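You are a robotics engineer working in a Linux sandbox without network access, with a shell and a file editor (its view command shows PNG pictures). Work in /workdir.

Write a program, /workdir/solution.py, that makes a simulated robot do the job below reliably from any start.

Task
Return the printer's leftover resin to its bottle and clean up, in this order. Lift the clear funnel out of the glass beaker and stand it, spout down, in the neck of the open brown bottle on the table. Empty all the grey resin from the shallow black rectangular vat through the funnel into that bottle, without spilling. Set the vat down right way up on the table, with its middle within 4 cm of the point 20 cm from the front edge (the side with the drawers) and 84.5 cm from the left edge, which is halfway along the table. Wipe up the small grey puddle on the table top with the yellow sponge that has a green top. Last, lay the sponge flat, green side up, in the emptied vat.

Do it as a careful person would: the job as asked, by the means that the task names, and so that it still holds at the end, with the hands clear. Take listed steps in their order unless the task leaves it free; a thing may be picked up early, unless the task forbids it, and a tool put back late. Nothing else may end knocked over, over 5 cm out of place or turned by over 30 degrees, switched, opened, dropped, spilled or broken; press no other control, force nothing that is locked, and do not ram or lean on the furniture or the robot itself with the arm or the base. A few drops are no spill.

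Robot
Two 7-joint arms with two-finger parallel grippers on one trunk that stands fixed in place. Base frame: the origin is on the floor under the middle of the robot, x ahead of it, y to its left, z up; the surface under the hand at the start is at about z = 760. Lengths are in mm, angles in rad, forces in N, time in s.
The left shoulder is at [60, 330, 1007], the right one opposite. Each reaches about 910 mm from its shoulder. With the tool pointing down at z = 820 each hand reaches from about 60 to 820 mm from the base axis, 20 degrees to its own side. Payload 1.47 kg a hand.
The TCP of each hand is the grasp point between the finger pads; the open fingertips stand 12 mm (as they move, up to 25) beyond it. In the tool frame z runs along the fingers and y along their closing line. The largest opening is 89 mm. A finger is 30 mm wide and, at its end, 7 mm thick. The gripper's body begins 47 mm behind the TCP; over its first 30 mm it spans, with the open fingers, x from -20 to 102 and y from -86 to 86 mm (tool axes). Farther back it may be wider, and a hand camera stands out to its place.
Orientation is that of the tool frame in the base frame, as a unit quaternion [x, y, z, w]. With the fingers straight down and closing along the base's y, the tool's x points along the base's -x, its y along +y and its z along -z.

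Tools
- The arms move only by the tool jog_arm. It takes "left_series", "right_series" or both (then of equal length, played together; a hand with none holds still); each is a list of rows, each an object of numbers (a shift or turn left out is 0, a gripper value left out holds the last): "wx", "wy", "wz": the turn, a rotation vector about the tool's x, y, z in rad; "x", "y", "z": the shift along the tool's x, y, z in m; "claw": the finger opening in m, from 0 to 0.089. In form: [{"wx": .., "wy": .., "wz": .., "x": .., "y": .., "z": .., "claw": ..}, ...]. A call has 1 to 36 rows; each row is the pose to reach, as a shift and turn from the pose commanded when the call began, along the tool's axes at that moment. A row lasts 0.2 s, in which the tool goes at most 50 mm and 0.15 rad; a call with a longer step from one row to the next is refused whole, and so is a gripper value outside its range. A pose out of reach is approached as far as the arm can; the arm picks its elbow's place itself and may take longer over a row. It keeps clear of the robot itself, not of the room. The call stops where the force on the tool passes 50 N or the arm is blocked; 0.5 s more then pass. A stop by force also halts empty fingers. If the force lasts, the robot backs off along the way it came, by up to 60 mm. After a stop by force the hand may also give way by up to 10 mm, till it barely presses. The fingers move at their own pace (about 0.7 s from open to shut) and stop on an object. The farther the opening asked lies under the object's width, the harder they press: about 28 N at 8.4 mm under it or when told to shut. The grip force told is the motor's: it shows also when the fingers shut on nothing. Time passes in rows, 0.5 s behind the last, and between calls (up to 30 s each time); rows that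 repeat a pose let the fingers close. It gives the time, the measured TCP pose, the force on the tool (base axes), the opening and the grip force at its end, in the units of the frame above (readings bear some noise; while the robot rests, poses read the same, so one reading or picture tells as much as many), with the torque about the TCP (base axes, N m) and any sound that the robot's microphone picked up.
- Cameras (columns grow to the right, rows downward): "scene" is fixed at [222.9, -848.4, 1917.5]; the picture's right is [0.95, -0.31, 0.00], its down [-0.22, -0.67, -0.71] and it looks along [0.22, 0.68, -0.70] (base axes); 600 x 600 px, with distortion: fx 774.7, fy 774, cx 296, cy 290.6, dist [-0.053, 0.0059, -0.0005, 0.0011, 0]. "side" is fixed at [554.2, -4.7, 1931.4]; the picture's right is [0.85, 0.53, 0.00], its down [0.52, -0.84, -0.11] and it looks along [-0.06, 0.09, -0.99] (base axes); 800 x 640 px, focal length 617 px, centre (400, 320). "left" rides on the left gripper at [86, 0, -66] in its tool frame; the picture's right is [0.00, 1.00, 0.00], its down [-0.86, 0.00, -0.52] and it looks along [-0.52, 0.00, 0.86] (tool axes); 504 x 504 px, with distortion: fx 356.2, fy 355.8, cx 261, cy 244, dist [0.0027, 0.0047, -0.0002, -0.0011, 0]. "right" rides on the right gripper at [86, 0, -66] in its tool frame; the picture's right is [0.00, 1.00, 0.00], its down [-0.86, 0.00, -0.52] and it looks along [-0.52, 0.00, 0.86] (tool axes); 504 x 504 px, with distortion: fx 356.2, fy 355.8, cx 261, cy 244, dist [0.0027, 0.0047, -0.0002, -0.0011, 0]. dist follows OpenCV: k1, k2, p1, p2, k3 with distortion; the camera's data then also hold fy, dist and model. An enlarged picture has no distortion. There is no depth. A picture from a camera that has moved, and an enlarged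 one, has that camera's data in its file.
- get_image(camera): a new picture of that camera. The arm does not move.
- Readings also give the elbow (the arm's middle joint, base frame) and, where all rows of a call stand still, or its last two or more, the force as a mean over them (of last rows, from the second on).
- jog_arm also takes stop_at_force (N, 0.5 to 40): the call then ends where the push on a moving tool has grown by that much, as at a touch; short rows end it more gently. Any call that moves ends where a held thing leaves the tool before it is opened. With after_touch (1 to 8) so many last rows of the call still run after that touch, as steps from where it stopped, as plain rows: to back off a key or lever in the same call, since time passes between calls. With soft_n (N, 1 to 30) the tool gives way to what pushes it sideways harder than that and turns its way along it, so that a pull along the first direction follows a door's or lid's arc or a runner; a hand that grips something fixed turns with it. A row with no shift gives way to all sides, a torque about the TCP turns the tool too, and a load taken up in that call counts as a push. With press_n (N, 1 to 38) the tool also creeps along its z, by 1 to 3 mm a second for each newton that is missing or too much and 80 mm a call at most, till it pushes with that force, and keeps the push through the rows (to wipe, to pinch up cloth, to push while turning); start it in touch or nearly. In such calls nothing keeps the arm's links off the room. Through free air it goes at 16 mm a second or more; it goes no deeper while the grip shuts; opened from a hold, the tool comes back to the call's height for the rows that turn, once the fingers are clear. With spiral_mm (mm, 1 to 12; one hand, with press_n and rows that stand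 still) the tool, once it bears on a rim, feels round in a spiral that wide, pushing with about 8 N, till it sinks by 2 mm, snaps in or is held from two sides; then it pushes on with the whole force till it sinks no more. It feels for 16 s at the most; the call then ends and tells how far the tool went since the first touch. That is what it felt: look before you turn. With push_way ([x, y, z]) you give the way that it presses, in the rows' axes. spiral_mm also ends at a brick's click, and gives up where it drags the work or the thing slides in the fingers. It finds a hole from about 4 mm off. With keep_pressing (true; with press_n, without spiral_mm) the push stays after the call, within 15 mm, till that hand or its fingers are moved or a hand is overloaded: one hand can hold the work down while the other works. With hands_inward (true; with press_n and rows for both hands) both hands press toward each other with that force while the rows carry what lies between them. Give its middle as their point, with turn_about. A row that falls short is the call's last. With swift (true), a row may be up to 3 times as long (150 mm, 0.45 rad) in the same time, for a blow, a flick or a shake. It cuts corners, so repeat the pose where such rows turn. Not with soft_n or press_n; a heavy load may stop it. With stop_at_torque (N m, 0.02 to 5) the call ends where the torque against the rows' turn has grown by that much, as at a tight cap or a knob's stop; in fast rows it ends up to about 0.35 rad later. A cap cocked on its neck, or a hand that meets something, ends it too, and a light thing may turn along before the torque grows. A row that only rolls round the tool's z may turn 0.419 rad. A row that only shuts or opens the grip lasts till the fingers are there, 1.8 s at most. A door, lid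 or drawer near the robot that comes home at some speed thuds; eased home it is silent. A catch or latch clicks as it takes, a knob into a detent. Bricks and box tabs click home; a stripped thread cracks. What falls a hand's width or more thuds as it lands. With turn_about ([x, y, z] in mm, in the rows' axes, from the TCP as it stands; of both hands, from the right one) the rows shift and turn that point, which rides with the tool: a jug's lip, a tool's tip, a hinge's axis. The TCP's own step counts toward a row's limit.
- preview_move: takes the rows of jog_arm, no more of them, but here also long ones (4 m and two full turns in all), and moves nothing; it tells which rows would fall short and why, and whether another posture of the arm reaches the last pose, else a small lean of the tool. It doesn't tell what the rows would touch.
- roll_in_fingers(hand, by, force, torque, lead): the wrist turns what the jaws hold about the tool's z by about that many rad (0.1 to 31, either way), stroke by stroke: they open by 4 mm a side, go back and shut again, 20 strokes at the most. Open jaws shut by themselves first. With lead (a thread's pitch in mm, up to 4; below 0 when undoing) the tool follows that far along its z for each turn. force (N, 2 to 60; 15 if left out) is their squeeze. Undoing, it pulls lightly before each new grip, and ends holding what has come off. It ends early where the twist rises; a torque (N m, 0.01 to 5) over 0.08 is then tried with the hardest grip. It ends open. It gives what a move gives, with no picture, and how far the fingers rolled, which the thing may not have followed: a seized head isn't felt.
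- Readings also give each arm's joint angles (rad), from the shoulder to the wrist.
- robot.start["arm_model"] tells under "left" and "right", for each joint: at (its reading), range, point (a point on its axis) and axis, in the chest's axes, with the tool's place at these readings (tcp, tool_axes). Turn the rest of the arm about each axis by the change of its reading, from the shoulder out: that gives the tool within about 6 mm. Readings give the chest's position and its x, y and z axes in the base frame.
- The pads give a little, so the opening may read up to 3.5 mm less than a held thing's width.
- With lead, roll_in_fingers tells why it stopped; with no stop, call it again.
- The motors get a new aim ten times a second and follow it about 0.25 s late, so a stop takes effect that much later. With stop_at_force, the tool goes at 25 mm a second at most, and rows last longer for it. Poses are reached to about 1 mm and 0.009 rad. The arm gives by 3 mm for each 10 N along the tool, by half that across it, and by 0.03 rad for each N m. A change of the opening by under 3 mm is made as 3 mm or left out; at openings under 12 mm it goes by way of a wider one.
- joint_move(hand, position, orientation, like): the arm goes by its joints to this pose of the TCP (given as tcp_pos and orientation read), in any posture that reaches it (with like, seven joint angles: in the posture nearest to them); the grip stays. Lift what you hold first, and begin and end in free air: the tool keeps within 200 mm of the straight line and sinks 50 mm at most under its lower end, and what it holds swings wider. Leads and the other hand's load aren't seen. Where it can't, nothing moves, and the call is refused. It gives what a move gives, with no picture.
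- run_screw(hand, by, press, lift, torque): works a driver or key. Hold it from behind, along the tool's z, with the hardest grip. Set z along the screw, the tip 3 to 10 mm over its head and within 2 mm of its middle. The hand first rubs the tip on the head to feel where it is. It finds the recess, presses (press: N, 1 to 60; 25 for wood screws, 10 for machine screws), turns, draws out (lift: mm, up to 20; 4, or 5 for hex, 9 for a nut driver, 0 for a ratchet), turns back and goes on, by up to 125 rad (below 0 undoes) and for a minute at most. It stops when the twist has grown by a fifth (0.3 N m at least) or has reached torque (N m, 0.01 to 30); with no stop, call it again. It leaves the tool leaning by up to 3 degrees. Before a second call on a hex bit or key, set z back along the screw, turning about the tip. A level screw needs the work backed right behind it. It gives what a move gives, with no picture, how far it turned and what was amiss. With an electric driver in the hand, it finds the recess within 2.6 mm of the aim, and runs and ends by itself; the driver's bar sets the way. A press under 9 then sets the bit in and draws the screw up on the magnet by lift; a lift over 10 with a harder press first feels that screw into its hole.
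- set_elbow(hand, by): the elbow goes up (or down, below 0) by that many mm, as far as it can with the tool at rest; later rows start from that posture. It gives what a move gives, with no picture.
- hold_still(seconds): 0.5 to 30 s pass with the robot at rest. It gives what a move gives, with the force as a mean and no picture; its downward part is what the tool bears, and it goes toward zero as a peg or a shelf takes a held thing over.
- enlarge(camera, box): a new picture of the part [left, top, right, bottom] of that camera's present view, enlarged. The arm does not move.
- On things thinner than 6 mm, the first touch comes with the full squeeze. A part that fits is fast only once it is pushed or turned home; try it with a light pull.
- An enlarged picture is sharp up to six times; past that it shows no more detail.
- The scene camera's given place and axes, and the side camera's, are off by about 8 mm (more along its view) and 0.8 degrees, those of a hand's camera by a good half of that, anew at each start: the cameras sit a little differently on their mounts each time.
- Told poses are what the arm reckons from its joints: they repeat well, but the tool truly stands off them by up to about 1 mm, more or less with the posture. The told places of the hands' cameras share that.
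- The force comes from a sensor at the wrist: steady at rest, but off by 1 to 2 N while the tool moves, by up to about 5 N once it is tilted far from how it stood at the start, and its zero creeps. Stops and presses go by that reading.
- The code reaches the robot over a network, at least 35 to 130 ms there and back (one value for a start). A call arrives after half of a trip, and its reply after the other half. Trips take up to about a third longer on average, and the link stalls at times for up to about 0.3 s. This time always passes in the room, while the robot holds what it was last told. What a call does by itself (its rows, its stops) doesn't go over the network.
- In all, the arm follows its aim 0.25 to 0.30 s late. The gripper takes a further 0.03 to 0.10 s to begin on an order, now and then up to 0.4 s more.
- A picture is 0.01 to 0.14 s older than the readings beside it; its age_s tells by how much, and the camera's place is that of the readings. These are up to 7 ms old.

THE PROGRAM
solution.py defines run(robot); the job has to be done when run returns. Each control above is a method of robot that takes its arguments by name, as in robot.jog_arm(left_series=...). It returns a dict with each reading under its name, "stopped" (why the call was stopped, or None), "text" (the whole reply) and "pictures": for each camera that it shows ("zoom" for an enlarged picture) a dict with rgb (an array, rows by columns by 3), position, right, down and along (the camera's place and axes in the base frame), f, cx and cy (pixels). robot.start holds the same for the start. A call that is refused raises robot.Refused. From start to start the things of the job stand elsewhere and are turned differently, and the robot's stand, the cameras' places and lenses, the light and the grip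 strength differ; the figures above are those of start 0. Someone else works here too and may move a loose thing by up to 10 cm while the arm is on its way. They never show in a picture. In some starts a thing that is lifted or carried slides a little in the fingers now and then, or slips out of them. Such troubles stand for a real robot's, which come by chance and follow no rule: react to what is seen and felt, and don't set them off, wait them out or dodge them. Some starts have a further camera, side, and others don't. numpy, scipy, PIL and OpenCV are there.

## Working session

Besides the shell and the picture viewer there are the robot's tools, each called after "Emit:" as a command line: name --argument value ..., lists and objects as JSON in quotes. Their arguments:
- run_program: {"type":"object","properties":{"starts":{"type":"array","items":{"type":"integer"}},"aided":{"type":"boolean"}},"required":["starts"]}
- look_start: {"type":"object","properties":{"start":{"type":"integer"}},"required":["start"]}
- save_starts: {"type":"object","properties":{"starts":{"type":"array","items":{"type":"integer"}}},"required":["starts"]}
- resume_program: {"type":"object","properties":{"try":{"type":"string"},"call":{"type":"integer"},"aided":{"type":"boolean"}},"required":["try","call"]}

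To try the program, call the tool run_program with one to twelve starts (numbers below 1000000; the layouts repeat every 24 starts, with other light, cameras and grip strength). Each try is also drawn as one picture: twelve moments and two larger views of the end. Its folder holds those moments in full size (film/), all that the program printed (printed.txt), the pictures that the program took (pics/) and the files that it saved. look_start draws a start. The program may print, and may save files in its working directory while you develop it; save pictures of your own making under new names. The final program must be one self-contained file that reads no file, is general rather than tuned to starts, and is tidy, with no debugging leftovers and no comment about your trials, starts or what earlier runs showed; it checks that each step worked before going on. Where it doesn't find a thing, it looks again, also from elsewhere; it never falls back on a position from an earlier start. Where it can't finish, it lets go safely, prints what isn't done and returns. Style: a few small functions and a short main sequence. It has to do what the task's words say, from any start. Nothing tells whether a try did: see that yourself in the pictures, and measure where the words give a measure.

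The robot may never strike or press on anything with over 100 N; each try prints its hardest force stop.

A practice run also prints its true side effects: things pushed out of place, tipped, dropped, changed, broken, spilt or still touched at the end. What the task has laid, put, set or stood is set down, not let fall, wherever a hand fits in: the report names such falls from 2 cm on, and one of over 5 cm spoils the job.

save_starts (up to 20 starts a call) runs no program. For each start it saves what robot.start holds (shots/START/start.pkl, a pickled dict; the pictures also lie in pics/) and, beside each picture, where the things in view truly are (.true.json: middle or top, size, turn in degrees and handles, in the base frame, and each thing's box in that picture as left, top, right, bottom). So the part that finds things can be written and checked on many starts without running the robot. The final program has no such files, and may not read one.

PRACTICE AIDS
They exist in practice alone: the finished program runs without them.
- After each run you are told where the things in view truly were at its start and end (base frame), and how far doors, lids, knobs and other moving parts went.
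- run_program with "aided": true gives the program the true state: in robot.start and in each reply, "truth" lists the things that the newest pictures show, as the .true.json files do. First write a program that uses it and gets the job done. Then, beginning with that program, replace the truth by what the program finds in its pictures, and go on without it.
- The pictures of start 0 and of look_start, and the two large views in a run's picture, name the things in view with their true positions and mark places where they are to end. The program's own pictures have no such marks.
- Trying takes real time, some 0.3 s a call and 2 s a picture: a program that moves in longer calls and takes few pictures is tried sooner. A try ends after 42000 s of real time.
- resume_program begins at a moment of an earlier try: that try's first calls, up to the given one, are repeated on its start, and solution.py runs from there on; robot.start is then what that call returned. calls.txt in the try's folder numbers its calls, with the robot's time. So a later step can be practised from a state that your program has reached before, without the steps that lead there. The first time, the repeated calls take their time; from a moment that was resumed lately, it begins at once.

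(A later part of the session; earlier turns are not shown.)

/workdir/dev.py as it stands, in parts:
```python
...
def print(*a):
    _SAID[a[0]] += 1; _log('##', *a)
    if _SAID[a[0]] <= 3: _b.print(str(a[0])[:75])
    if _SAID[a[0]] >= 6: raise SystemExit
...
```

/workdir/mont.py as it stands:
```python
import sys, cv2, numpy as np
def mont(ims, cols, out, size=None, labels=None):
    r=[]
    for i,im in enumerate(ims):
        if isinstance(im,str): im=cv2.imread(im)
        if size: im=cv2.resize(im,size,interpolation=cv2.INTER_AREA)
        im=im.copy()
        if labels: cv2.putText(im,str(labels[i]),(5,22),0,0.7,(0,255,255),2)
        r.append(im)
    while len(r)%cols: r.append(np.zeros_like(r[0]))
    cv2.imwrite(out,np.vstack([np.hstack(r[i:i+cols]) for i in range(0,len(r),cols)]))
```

```bash
cd /workdir; cp core.py core_024.py; cat > pp.py <<'E'
import sys,glob,cv2
from mont import mont
run,a,b=sys.argv[1],int(sys.argv[2]),int(sys.argv[3]); sz=int(sys.argv[4]) if len(sys.argv)>4 else 260
F=[f for f in sorted(glob.glob(f'runs/{run}/pics/*.png')) if not f.split('/')[-1].startswith('000')]
calls=[l.split() for l in open(f'runs/{run}/calls.txt') if 'get_image' in l]
L=[(f,c) for f,c in zip(F,calls) if a<=int(c[0])<=b]
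mont([cv2.imread(f) for f,c in L],min(len(L),1600//sz),'v/a.png',(sz,sz),[f"c{c[0]} {f.split('/')[-1][:5]}" for f,c in L])
print(' '.join(f"{l.split()[0]}:{float(l.split()[1]):.0f}{l.split()[3][0:2]}" for l in open(f'runs/{run}/calls.txt') if l[0].isdigit() and a<=int(l.split()[0])<=b))
E
python pp.py 024_start140 82 170
```

```text
82:273jo 83:273ge 84:279jo 85:279ge 86:285jo 87:285ge 88:289jo 89:289ge 90:292jo 91:297jo 92:298jo 93:304jo 94:309jo 95:311jo 96:314jo 97:315jo 98:316jo 99:319jo 100:324jo 101:328jo 102:328ge 103:330jo 104:330ge 105:334jo 106:334ge 107:337jo 108:342jo 109:342ge 110:344jo 111:344ge 112:348jo 113:348ge 114:382jo 115:387jo 116:387ge 117:393jo 118:393ge 119:398jo 120:398ge 121:400jo 122:407jo 123:410jo 124:412jo 125:420jo 126:428jo 127:433jo 128:437jo 129:437ge 130:440jo 131:440ge 132:442jo 133:442ge 134:445jo 135:445ge 136:449jo 137:452jo 138:455jo 139:457jo 140:458jo 141:460jo 142:462jo 143:462ge 144:464jo 145:465ge 146:471jo 147:471ge 148:475jo 149:475ge 150:477jo 151:479jo 152:482jo 153:485jo 154:493jo 155:500jo 156:506jo 157:510jo 158:510ge 159:515jo 160:515ge 161:520jo 162:523jo 163:526jo 164:527jo 165:529jo 166:530jo 167:532jo 168:532ge 169:533ge 170:540jo
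```

View /workdir/v/a.png

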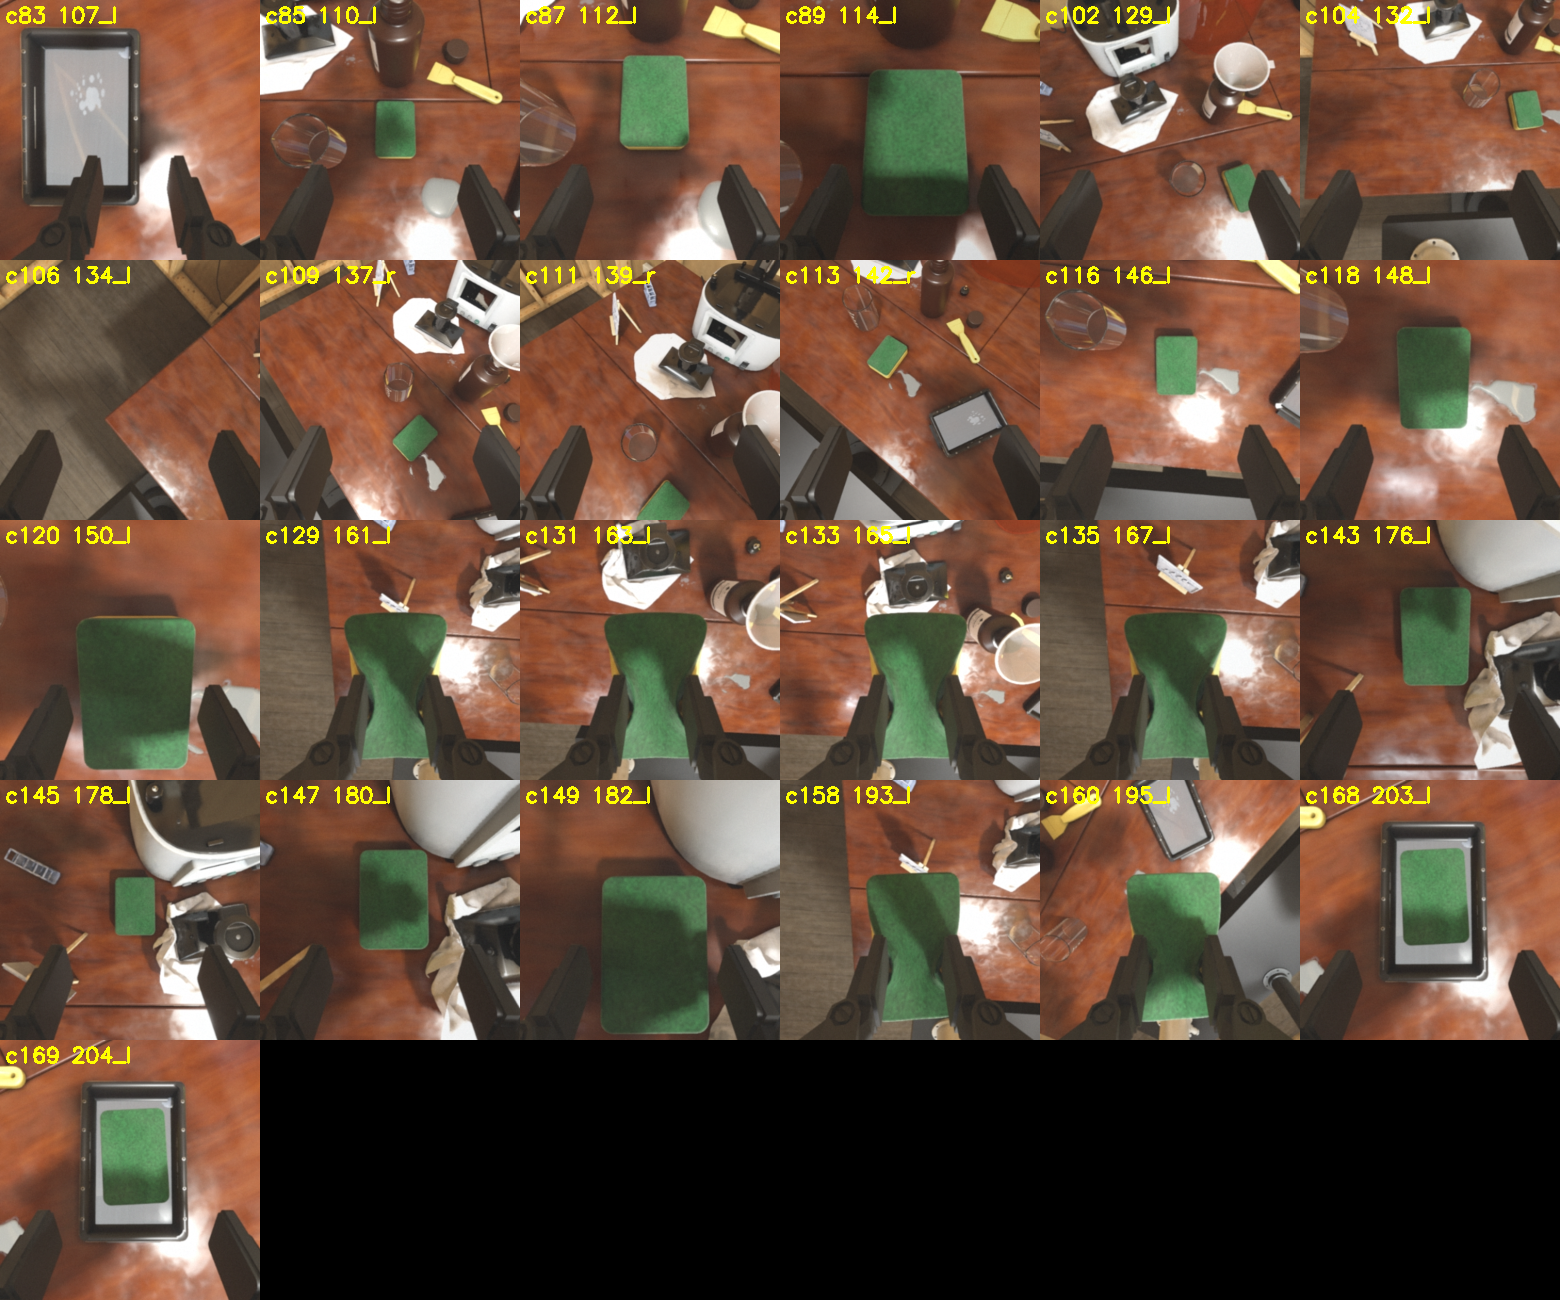

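```bash
cd /workdir && python pp.py 024_start139 82 135; cp v/a.png v/b.png; python pp.py 024_start137 20 90
```

```text
82:276jo 83:276ge 84:277pr 85:280jo 86:283jo 87:283ge 88:292jo 89:292ge 90:300jo 91:301ge 92:307jo 93:308ge 94:315jo 95:315ge 96:323ho 97:323ge 98:329ho 99:329ge 100:336ho 101:336ge 102:343ho 103:343ge 104:349ho 105:349ge 106:358jo 107:366jo 108:370jo 109:374jo 110:376jo 111:377jo 112:379jo 113:380jo 114:382jo 115:382ge 116:389jo 117:389ge 118:395jo 119:395ge 120:400jo 121:400ge 122:402jo 123:406jo 124:410jo 125:413jo 126:421jo 127:429jo 128:434jo 129:439jo 130:439ge 131:442jo 132:442ge 133:443jo 134:448jo 135:450jo
20:82ge 21:89jo 22:89ge 23:93jo 24:93ge 25:95jo 26:98jo 27:103jo 28:103ge 29:106jo 30:109jo 31:113jo 32:114jo 33:116jo 34:118jo 35:120jo 36:120ge 37:125jo 38:125ge 39:133jo 40:134ge 41:138jo 42:138ge 43:141jo 44:143jo 45:146jo 46:146ge 47:151jo 48:151ge 49:157jo 50:157ge 51:158pr 52:161jo 53:164jo 54:164ge 55:173jo 56:173ge 57:182jo 58:182ge 59:189jo 60:189ge 61:197jo 62:197ge 63:204ho 64:204ge 65:211ho 66:211ge 67:218ho 68:218ge 69:224ho 70:224ge 71:231ho 72:231ge 73:236jo 74:238jo 75:240jo 76:241jo 77:243jo 78:248jo 79:252jo 80:252ge 81:255jo 82:255ge 83:258jo 84:258ge 85:261jo 86:266jo 87:266ge 88:269jo 89:269ge 90:273jo
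```

View /workdir/v/b.png

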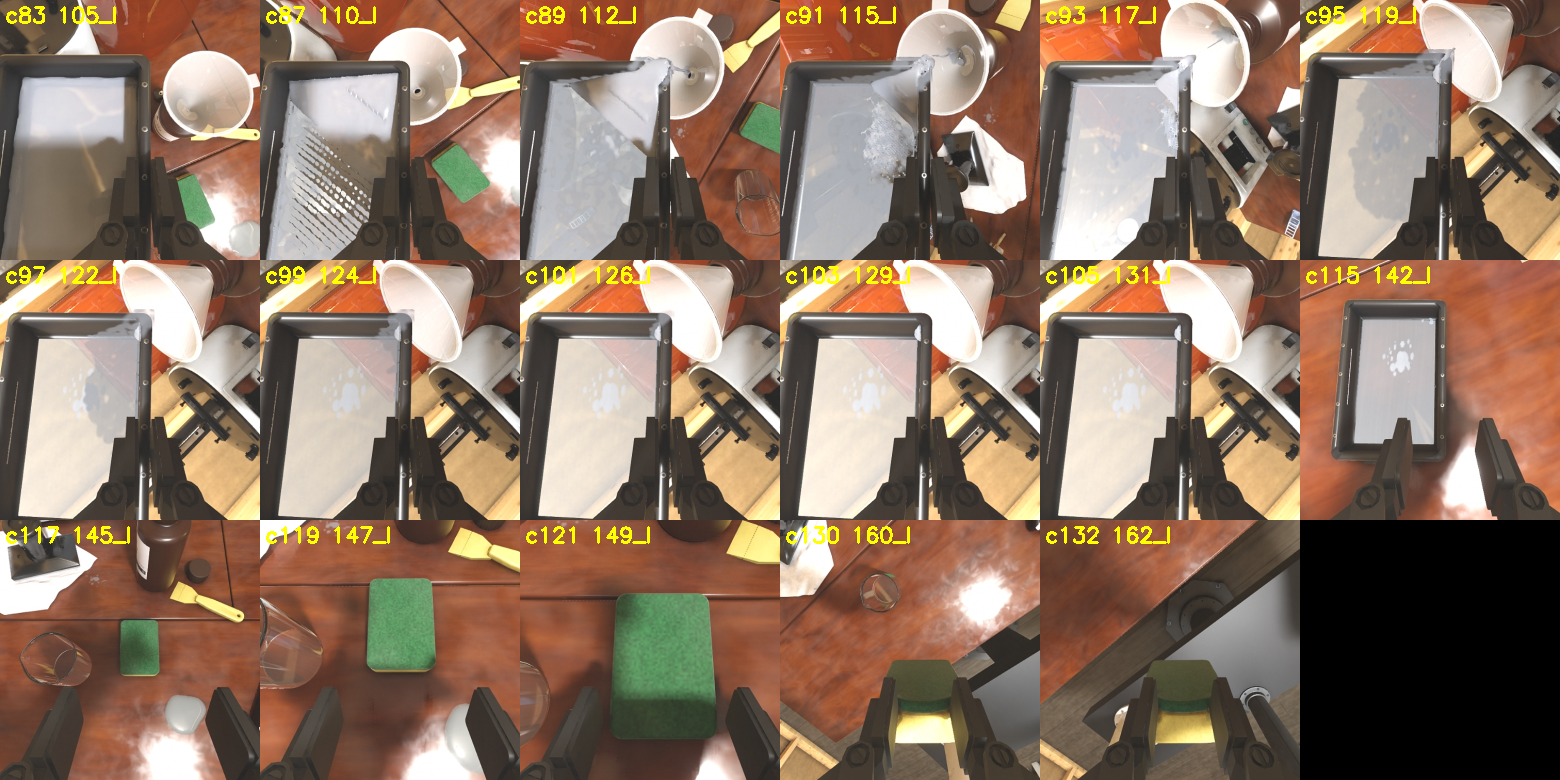

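View /workdir/v/a.png

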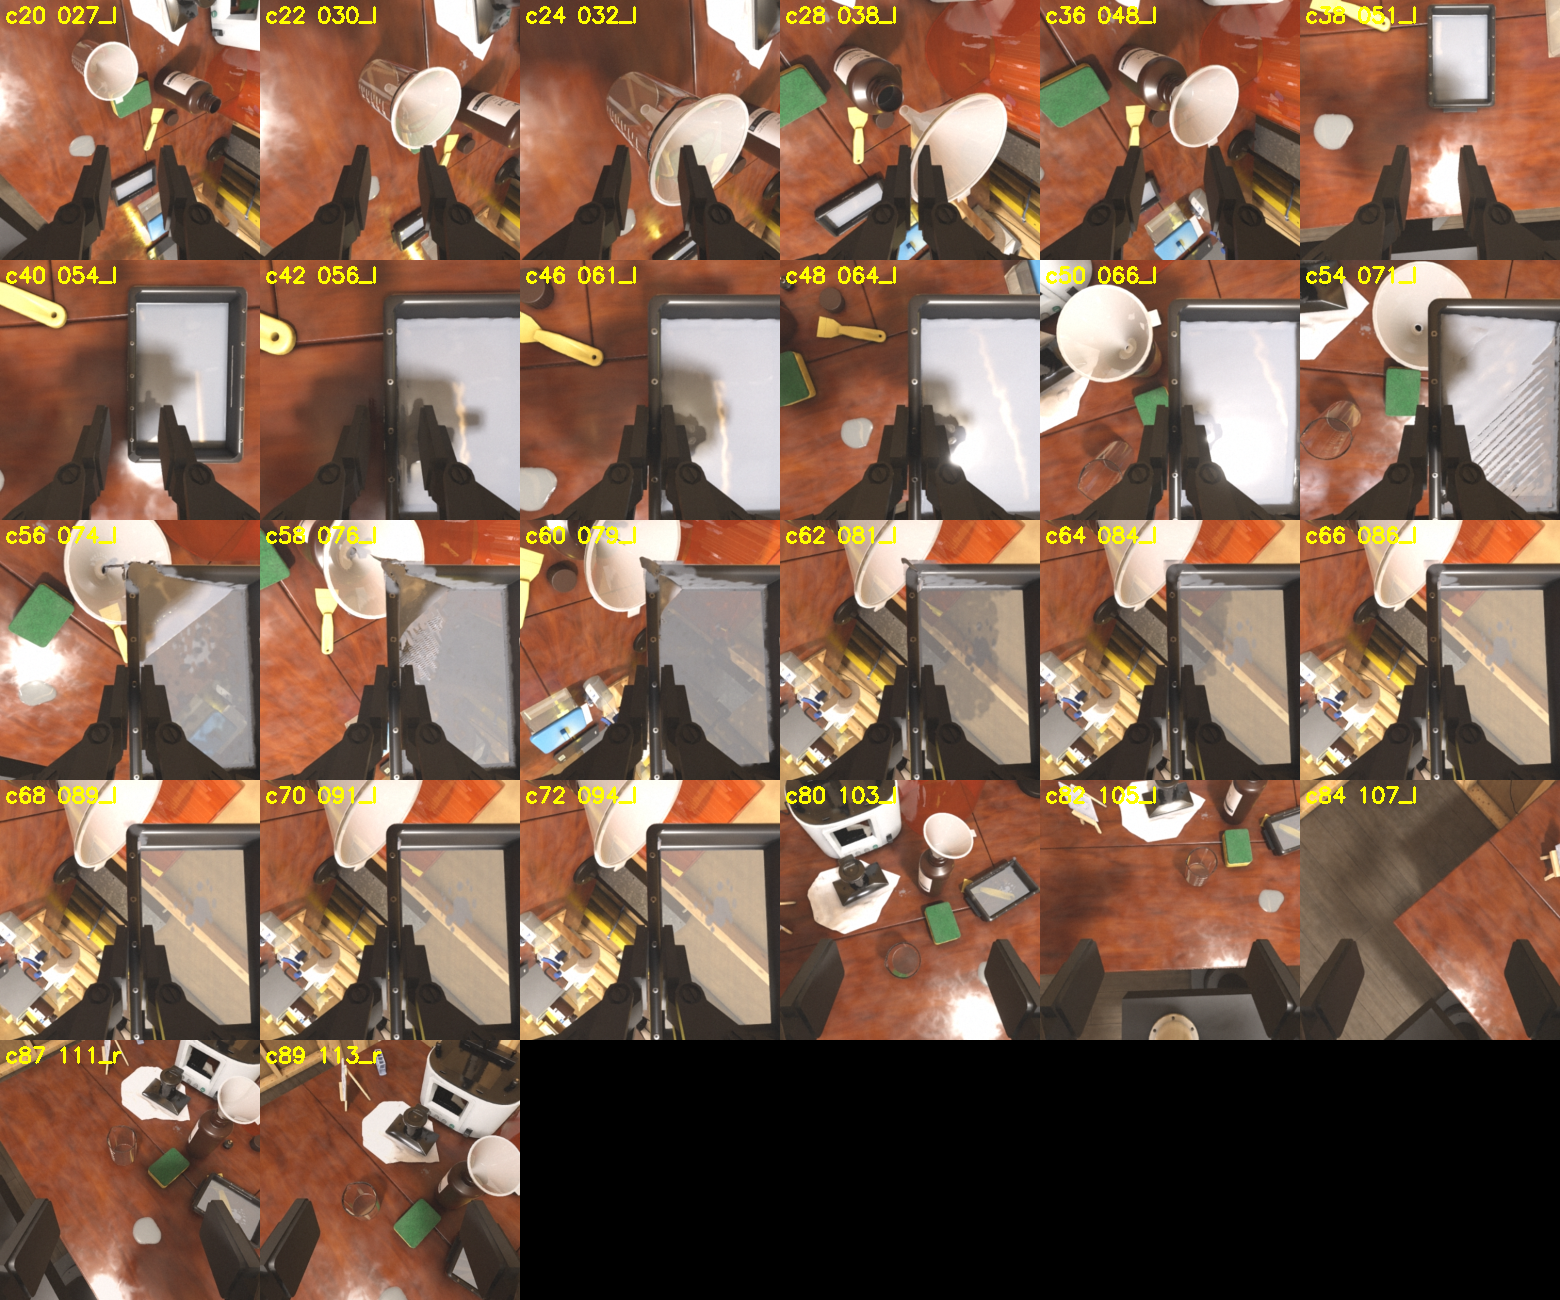

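```bash
cd /workdir && wc -l core.py && sed -n 1,400p core.py
```

```text
760 core.py
"""Returns leftover resin to its bottle and cleans up, guided by the hand cameras.

Lengths are in mm and angles in degrees. A pose is a 4x4 matrix in the base frame;
a grip is the pose of the tool in the frame of the thing that it holds.
"""
from collections import Counter, namedtuple
from contextlib import suppress
from itertools import product

import cv2
import numpy as np
from numpy.linalg import inv, norm
from scipy.spatial.transform import Rotation

X, Y, Z = RED, GREEN, BLUE = np.eye(3)
WOOD = RED - (GREEN + BLUE) / 2
TABLE = 760            # height of the table top
TRAVEL = 1050          # tool height that clears the bottle with the funnel in it
SEATED = 48.5          # the rim of the seated funnel above the top of the neck
GOAL = (200, -845, 0)  # the vat's place, from the table's front left corner


class Mishap(Exception):
    """Something did not go as expected."""


class FellShort(Mishap):
    """An arm did not get to its pose."""


def expect(condition, complaint, kind=Mishap):
    if not condition:
        raise kind(complaint)


# ---------------------------------------------------------------- poses

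def shift(*offset):
    pose = np.eye(4)
    pose[:3, 3] = np.hstack(offset)
    return pose


def turn(axis, angle):
    pose = np.eye(4)
    pose[:3, :3] = Rotation.from_rotvec(axis / norm(axis) * angle, degrees=True).as_matrix()
    return pose


def place(pose):
    return pose[:3, 3]


def moved_to(pose, point):
    return shift(point - place(pose)) @ pose


def apply(pose, points):
    return np.asarray(points) @ pose[:3, :3].T + place(pose)


def rotvec(pose):
    return Rotation.from_matrix(pose[:3, :3]).as_rotvec()


def heading(vector):
    return np.degrees(np.arctan2(vector[1], vector[0]))


def slant(vector):
    return np.degrees(np.arctan2(norm(vector[:2]), abs(vector[2])))


def leaning(lean):
    """The tool pointing down and leaning towards +x, with its camera on the upper side."""
    return turn(Y, -lean) @ turn(X, 180)


def raised(pose):
    return shift(max(0, TRAVEL - pose[2, 3]) * Z) @ pose


def between(start, end, step, swing):
    """Poses from start to end, at most step mm and swing degrees apart."""
    way, rotation = place(end) - place(start), rotvec(inv(start) @ end)
    count = int(max(norm(way) / step, np.degrees(norm(rotation)) / swing)) + 1
    for part in np.linspace(0, 1, count + 1)[1:]:
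        pose = shift(part * way) @ start
        pose[:3, :3] = start[:3, :3] @ Rotation.from_rotvec(part * rotation).as_matrix()
        yield pose


# ---------------------------------------------------------------- seeing
# An outline has a row for each edge point: its place, its outward normal, the weights of the
# step in log colour across it, whether it shows only facing the camera (1) or away (-1), and
# how far to either side that step holds.

def edge(start, end, outward, tint, facing=0, count=12):
    return np.c_[np.linspace(start, end, count), np.tile(np.r_[outward, tint, facing, np.inf], (count, 1))]


def ring(radius, centre, tint, facing=0, count=48, width=np.inf):
    outward = np.array([turn(Z, 360 * i / count)[:3, 0] for i in range(count)])
    return np.c_[centre + radius * outward, outward, np.tile(np.r_[tint, facing, width], (count, 1))]


def rectangle(x, y, z, tint, facing=0):
    return np.vstack([edge((s * x, 6 - y, z), (s * x, y - 6, z), s * X, tint, facing) for s in (1, -1)]
                     + [edge((6 - x, s * y, z), (x - 6, s * y, z), s * Y, tint, facing) for s in (1, -1)])


def vat_outline(level):
    outer, inner = 2 * (RED + WOOD), -3 * BLUE
    return np.vstack([rectangle(81.5, 54.3, 26, outer, -1), rectangle(81.5, 54.3, 0, outer, 1),
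                      rectangle(73.5, 45, 26, inner, 1), rectangle(73.5, 45, level, inner, -1)])


def wall_outline(side):
    """The screws on one long wall of the vat, and that wall's far end."""
    screws = [ring(radius, (x, 51 * side, 26.5), weight * GREEN, count=8)
              for x in range(-60, 61, 30) for radius, weight in ((1.7, -4), (0.6, 4))]
    return np.vstack(screws + [edge((81.5, 45 * side, 26), (81.5, 10 * side, 26), X, 2 * (RED + WOOD), count=8)])


FINGERS = np.vstack([part for s in (1, -1) for part in (
    edge((15, 47 * s, 12), (15, 50.5 * s, 12), Z, 3 * RED, count=4),
    edge((11, 44.4 * s, 11), (-11, 44.4 * s, 11), Z, 3 * RED),
    edge((-15, 44.4 * s, 7), (-15, 44.4 * s, -20), -X, 3 * RED),
    edge((15, 51.4 * s, 10), (15, 51.4 * s, -2), s * Y, 3 * RED))])
TABLE_EDGES = edge(-10 * Y, -1100 * Y, -X, -4 * WOOD, count=130), edge(10 * X, 350 * X, Y, -4 * WOOD, count=48)
FUNNEL_RIM = np.vstack([ring(44.7, 0, -3 * BLUE), ring(41.5, 0, 8 * BLUE, width=1.6)])
FUNNEL_WITH_SPOUT = np.vstack([FUNNEL_RIM, ring(6, -86 * Z, -3 * BLUE, count=16)])
BOTTLE = np.vstack([ring(radius, z * Z, 6 * RED - BLUE, facing) for radius, z, facing in ((15.5, 0, 0), (38, -43, -1), (38, -167, 1))])
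LAMP_SHADE = ring(185, 0, -3 * BLUE, count=240)

# The outline, the heights over the table at which its frame may lie, how far its height and
# its turns about x, y and z may be off, the least quality of a match, and the edges' sharpness.
Shape = namedtuple("Shape", "outline heights freedom least blur", defaults=[0])
SHAPES = {
    "funnel": Shape(FUNNEL_RIM, (114, 168 + SEATED), (5, 12, 12, 0), 0.5),
    "bottle": Shape(BOTTLE, (168,), (0, 0, 0, 0), 0.48),
    "vat": Shape(vat_outline(8), (0,), (0, 0, 0, 90), 0.42),
    "sponge": Shape(rectangle(47, 31.7, 32, 3 * (RED - GREEN)), (0,), (4, 0, 0, 90), 0.5),
    "puddle": Shape(ring(32, 0, 2 * WOOD - BLUE), (0,), (0, 0, 0, 0), 0.55, 5),
}


class View:
    """A camera's picture as log colours, with the map from the base frame to its pixels."""

    def __init__(self, picture, camera_error=0):
        lens = np.array([[picture["f"], 0, picture["cx"]], [0, picture.get("fy", picture["f"]), picture["cy"]], [0, 0, 1]])
        rgb = cv2.undistort(picture["rgb"], lens, np.array(picture.get("dist", np.zeros(5))))
        self.colour = np.log(cv2.GaussianBlur(rgb.astype(np.float32), (0, 0), 0.8) + 10)
        self.colour[:3] = self.colour[-3:] = self.colour[:, :3] = self.colour[:, -3:] = np.nan
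        self.eye = picture["position"] + camera_error
        axes = np.array([picture["right"], picture["down"], picture["along"]])
        self.matrix = lens @ np.c_[axes, -axes @ self.eye]

    def hide(self, pose, corners):
        hull = cv2.convexHull(np.column_stack(self.pixels(pose, np.array(corners))).astype(np.int32))
        cv2.fillConvexPoly(self.colour, hull, (np.nan,) * 3)

    def hide_fingers(self, tool, opening):
        tip = np.interp(opening, (30, 60, 89), (26, 22, 13))
        finger = ((-1.5, tip), (9, tip), (-1.5, tip - 45), (16, tip - 45))
        linkage = ((3, tip - 30), (22, tip - 30), (3, -60), (50, -60))
        for side, part in product((1, -1), (finger, linkage)):
            self.hide(tool, [(x, side * (opening / 2 + y), z) for x in (-16, 16) for y, z in part])

    def pixels(self, poses, points):
        points = np.c_[points, np.ones(len(points))].T.astype(np.float32)
        u, v, depth = np.moveaxis((self.matrix @ poses).astype(np.float32) @ points, -2, 0)
        return u / np.maximum(depth, 1), v / np.maximum(depth, 1)

    def sample(self, poses, points):
        """The colour of each point in each pose; NaN where it can't be seen."""
        return cv2.remap(self.colour, *self.pixels(poses, points), cv2.INTER_LINEAR, borderValue=(np.nan,) * 3)

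    def contrast(self, outline, poses, gap):
        """How well each edge point shows in each pose, from -1 to 1, judged gap mm to either side."""
        points, outward, tint, facing = outline[:, :3], outline[:, 3:6], outline[:, 6:9], outline[:, 9]
        aside = np.minimum(gap, outline[:, 10:]) * outward
        step = self.sample(poses, points + aside) - self.sample(poses, points - aside)
        eye = np.einsum("kji,kj->ki", poses[:, :3, :3], self.eye - poses[:, :3, 3])
        shows = facing * (eye @ outward.T - (points * outward).sum(1)) >= 0
        return np.where(shows, np.tanh(np.einsum("knc,nc->kn", step, tint.astype(np.float32))), np.nan)


def match_quality(outline, views, pose, gap):
    """How well the outline shows, from -1 to 1, in the view that shows it best."""
    seen = [view.contrast(outline, pose[None], gap) for view in views]
    return max(np.nansum(each) / max(np.isfinite(each).sum(), 40) for each in seen)


def fit(outline, views, guess, spread, count=30000, pivot=None, coarse=5, blur=0):
    """The pose that lays the outline best on the views, and the quality of that match.

    It lies within spread (three shifts, three turns, in the pivot's frame) of the guess.
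    """
    random = np.random.default_rng(0)
    spread = np.array(spread, float)
    pivot = guess if pivot is None else pivot
    fine = max(blur, min(norm(view.eye - place(guess)) for view in views) / 300)
    offsets = random.uniform(-1, 1, (count, 6)) * spread
    offsets[:1000] *= 0.1
    for gap in np.geomspace(max(coarse, fine), fine, 10):
        poses = np.tile(np.eye(4), (len(offsets), 1, 1))
        poses[:, :3, 3] = offsets[:, :3]
        poses[:, :3, :3] = Rotation.from_rotvec(offsets[:, 3:], degrees=True).as_matrix()
        poses = pivot @ poses @ inv(pivot) @ guess
        scores = np.concatenate([sum(np.nansum(view.contrast(outline, batch, gap) - 0.25, axis=1).clip(0) for view in views)
                                 for batch in np.array_split(poses, len(poses) // 4000 + 1)])
        top = np.argsort(-scores)[:40]
        tries = offsets[top].repeat(30, 0) + 0.4 * np.minimum(gap, spread) * random.normal(size=(1200, 6))
        offsets = np.r_[offsets[top], np.clip(tries, -spread, spread)]
    return poses[top[0]], match_quality(outline, views, poses[top[0]], 1.5 * fine)


def best(outline, views, matches):
    """The match on which the views agree most."""
    return max(matches, key=lambda match: sum(max(0, match_quality(outline, [view], match[0], 1.5)) for view in views))


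def find_lamp(pictures):
    """The lamp shade over the table as a list of obstacles, which is empty if no fixed camera shows it."""
    views = [View(pictures[camera]) for camera in ("scene", "side") if camera in pictures]
    pose, quality = fit(LAMP_SHADE, views, shift(700, -350, TABLE + 448), (300, 350, 0, 0, 0, 0), 10000, coarse=12, blur=5)
    return [(place(pose), 185, -1)] if quality > 0.55 else []


def grey_area(views, centre):
    """The area round a point of the table, in mm2, that no view shows as bare wood."""
    grid = np.array([(x, y, 0) for x, y in product(range(-90, 91, 2), repeat=2) if np.hypot(x, y) < 90])
    wood = [view.sample(shift(centre)[None], grid)[0] @ WOOD for view in views]
    bare = np.any([shade > 0.55 * np.nanmedian(shade) for shade in wood], axis=0)
    return 4 * np.sum(~bare & (norm(grid, axis=1) < 65))


# ---------------------------------------------------------------- moving

# Spheres that stand for the fingers, the gripper, the wrist and the camera, in the tool's frame.
HAND = np.array([(0, side * y, z, radius) for side in (1, -1) for y, z, radius in ((38, -2, 16), (48, -30, 18), (56, -58, 25))]
                + [(0, 0, -85, 50), (0, 0, -130, 56), (0, 0, -190, 50), (0, 0, -247, 90), (90, 0, -80, 24)], float)
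BRISK, GENTLE = (35, 7), (11, 2.5)  # mm and degrees for each row
EASY_POSTURE = [0, -1.1, 0, 2.6, 0, 1.3, 0]


class Arm:
    def __init__(self, robot, side):
        self.robot, self.side = robot, side
        outward = Y if side == "left" else -Y
        self.shoulder = 60 * X + 330 * outward + 1007 * Z
        self.home = self.facing(self.shoulder + 210 * X + 190 * outward + 70 * Z, 20)
        self.aside = self.facing(self.shoulder + 30 * X + 290 * outward + 70 * Z, 20)
        self.handicap = 0 if side == "left" else 30  # the left arm has more room at the bottle
        self.pace = BRISK
        self.camera_error, self.camera_quality = np.zeros(3), 0.42
        self.read(robot.start)

    def read(self, reply):
        self.pose = shift(reply[self.side + "_tcp_pos"])
        self.pose[:3, :3] = Rotation.from_quat(reply[self.side + "_orientation"]).as_matrix()
        self.width, self.joints = reply[self.side + "_width"], reply[self.side + "_joint angles"]
        self.holds = self.width > 2 and reply[self.side + "_grasp_force"] > 1

    def is_at(self, pose):
        return norm(place(self.pose) - place(pose)) < 25

    def bearing(self, point):
        return heading(point - self.shoulder)

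    def facing(self, point, lean):
        return shift(point) @ turn(Z, self.bearing(point)) @ leaning(lean)

    def twist(self, pose):
        """How far the wrist is rolled from the middle of its range."""
        return (heading(pose[:3, 1]) - self.bearing(place(pose)) + 270) % 360 - 180

    def slack(self, pose, flipped=False):
        """The reach that is left over in this pose. The wrist flips where the arm has to fold up."""
        to_wrist = apply(inv(pose), self.shoulder) + 247 * Z
        return 649 - np.hypot(to_wrist[2], norm(to_wrist[:2]) + (76 if flipped else -76))

    def series(self, poses, **extra):
        """The poses as rows for this arm."""
        changes = [inv(self.pose) @ pose for pose in poses]
        rows = [dict(zip(("x", "y", "z", "wx", "wy", "wz"), np.r_[place(change) / 1000, rotvec(change)].tolist()), **extra)
                for change in changes]
        return {self.side + "_series": rows}

    def reaches(self, poses):
        return "every row is in reach" in self.robot.preview_move(**self.series(poses))["text"]

    def follow(self, poses, opening=None, **options):
        """Runs through the poses, a row each. Tells whether a guarded move ended at a touch."""
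        poses = list(poses)
        poses[:1] = between(self.pose, poses[0], 45, 8)
        fingers = {} if opening is None else {"claw": opening / 1000}
        for first in range(0, len(poses), 34):
            part = poses[first:first + 34]
            reply = self.robot.jog_arm(**self.series(part + part[-1:] * 2, **fingers), **options)
            self.read(reply)
            if reply["stopped"] and "stop_at_force" in options:
                return True
            expect(not reply["stopped"], reply["stopped"])
            expect(self.is_at(part[-1]), f"the {self.side} arm fell short", FellShort)
        return False

    def move(self, pose, pace=None, **options):
        return self.follow(between(self.pose, pose, *(pace or self.pace)), **options)

    def set_fingers(self, opening):
        self.follow([self.pose], opening)

    def overhead(self, pose):
        """The pose raised to the travel height, and drawn in as far as the reach demands."""
        outward = turn(Z, self.bearing(place(pose)))[:3, 0]
        return shift(min(0, self.slack(raised(pose)) - 15) * outward) @ raised(pose)

    def travel(self, pose, **options):
        """Goes up, across and down, turning the way round that the wrist allows."""
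        stops = [self.pose, pose]
        if norm((place(pose) - place(self.pose))[:2]) > 30:
            up, over = self.overhead(self.pose), self.overhead(pose)
            swing = self.twist(over) - self.twist(up) + self.bearing(place(over)) - self.bearing(place(up))
            stops[1:1] = up, self.overhead(moved_to(turn(Z, swing / 2) @ up, (place(up) + place(over)) / 2)), over
        self.follow([row for start, end in zip(stops, stops[1:]) for row in between(start, end, *self.pace)], **options)

    def park(self):
        """Goes to its side. An arm that has wound up unwinds by its joints, farther out where there is room."""
        if self.is_at(self.home):
            return
        with suppress(FellShort):
            self.travel(self.home)
            if abs(self.joints[2]) < 0.8 and self.joints[5] > 0:
                return
            self.move(self.aside)
        expect(self.pose[2, 3] > TRAVEL - 20, f"the {self.side} arm is stuck")
        with suppress(self.robot.Refused):
            self.read(self.robot.joint_move(hand=self.side, position=place(self.aside).tolist(), like=EASY_POSTURE,
                                            orientation=Rotation.from_rotvec(rotvec(self.aside)).as_quat().tolist()))
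        self.travel(self.home)

    def hover(self, pose, **options):
        """Travels to a pose high over the table, by way of the parking place if the arm winds up."""
        try:
            self.travel(pose, **options)
        except FellShort:
            self.park()
            self.travel(pose, **options)

    def look(self):
        """A new view. Wide open fingers show how the camera sits on its mount, which corrects all views."""
        picture = self.robot.get_image(camera=self.side)["pictures"][self.side]
        if self.width > 88:
            fingers, quality = fit(FINGERS, [View(picture)], self.pose, (18, 18, 18, 0, 0, 0), 8000)
            if quality > self.camera_quality:
                self.camera_error, self.camera_quality = place(inv(fingers) @ self.pose), quality
        view = View(picture, self.pose[:3, :3] @ self.camera_error)
        view.hide_fingers(self.pose, self.width)
        return view


# ---------------------------------------------------------------- planning

def clearance(pose, end, radius, free_side=1):
    """The gap between the hand and an upright cylinder that is free above (1) or below (-1) its end."""
    offsets = apply(pose, HAND[:, :3]) - end
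    beside, beyond = norm(offsets[:, :2], axis=1) - radius, free_side * offsets[:, 2]
    return min(np.hypot(beside.clip(0), beyond.clip(0)) - HAND[:, 3])


def crowding(poses, posts):
    return sum(max(0, 40 - min(clearance(pose, *post) for pose in poses)) ** 2 for post in posts) / 8


def effort(arm, pose, posts):
    """How awkward it is for the arm to come down to a pose between posts."""
    way_in = [pose, raised(pose)] + [shift(height * Z) @ pose @ shift(-70 * Z) for height in (0, 65, 130)]
    stretch = max(0, 45 - min(arm.slack(pose), arm.slack(raised(pose)) + 15))
    twist = abs(arm.twist(pose))
    return twist / 2 + 10 * max(0, twist - 160) + slant(pose[:3, 2]) + crowding(way_in, posts) + stretch ** 2 / 4


def seat_pose(job, arm, grip):
    """The funnel's pose in the bottle, turned to suit the arm that holds it."""
    seat = place(job.where("bottle")) + SEATED * Z
    poses = {yaw: shift(seat) @ turn(Z, arm.bearing(seat) + yaw) for yaw in range(-40, 41, 10)}
    return poses[min(poses, key=lambda yaw: abs(yaw) + effort(arm, poses[yaw] @ grip, job.lamp))]


def pour_pose(arm, grip, rim, tilt):
    """The tool's pose with the vat tipped over the far corner of the gripped wall, above the funnel."""
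    side = np.sign(grip[1, 3])
    tipped = turn(turn(Z, 47 * side)[:3, 1], tilt) @ shift(-80, -52 * side, -10) @ grip
    pose = corner = shift(rim + Z * np.interp(tilt, (0, 20, 90), (42, 24, 12)))
    for _ in range(4):
        pose = corner @ turn(Z, arm.bearing(place(pose)) - heading(tipped[:3, 2])) @ tipped
    return pose
```

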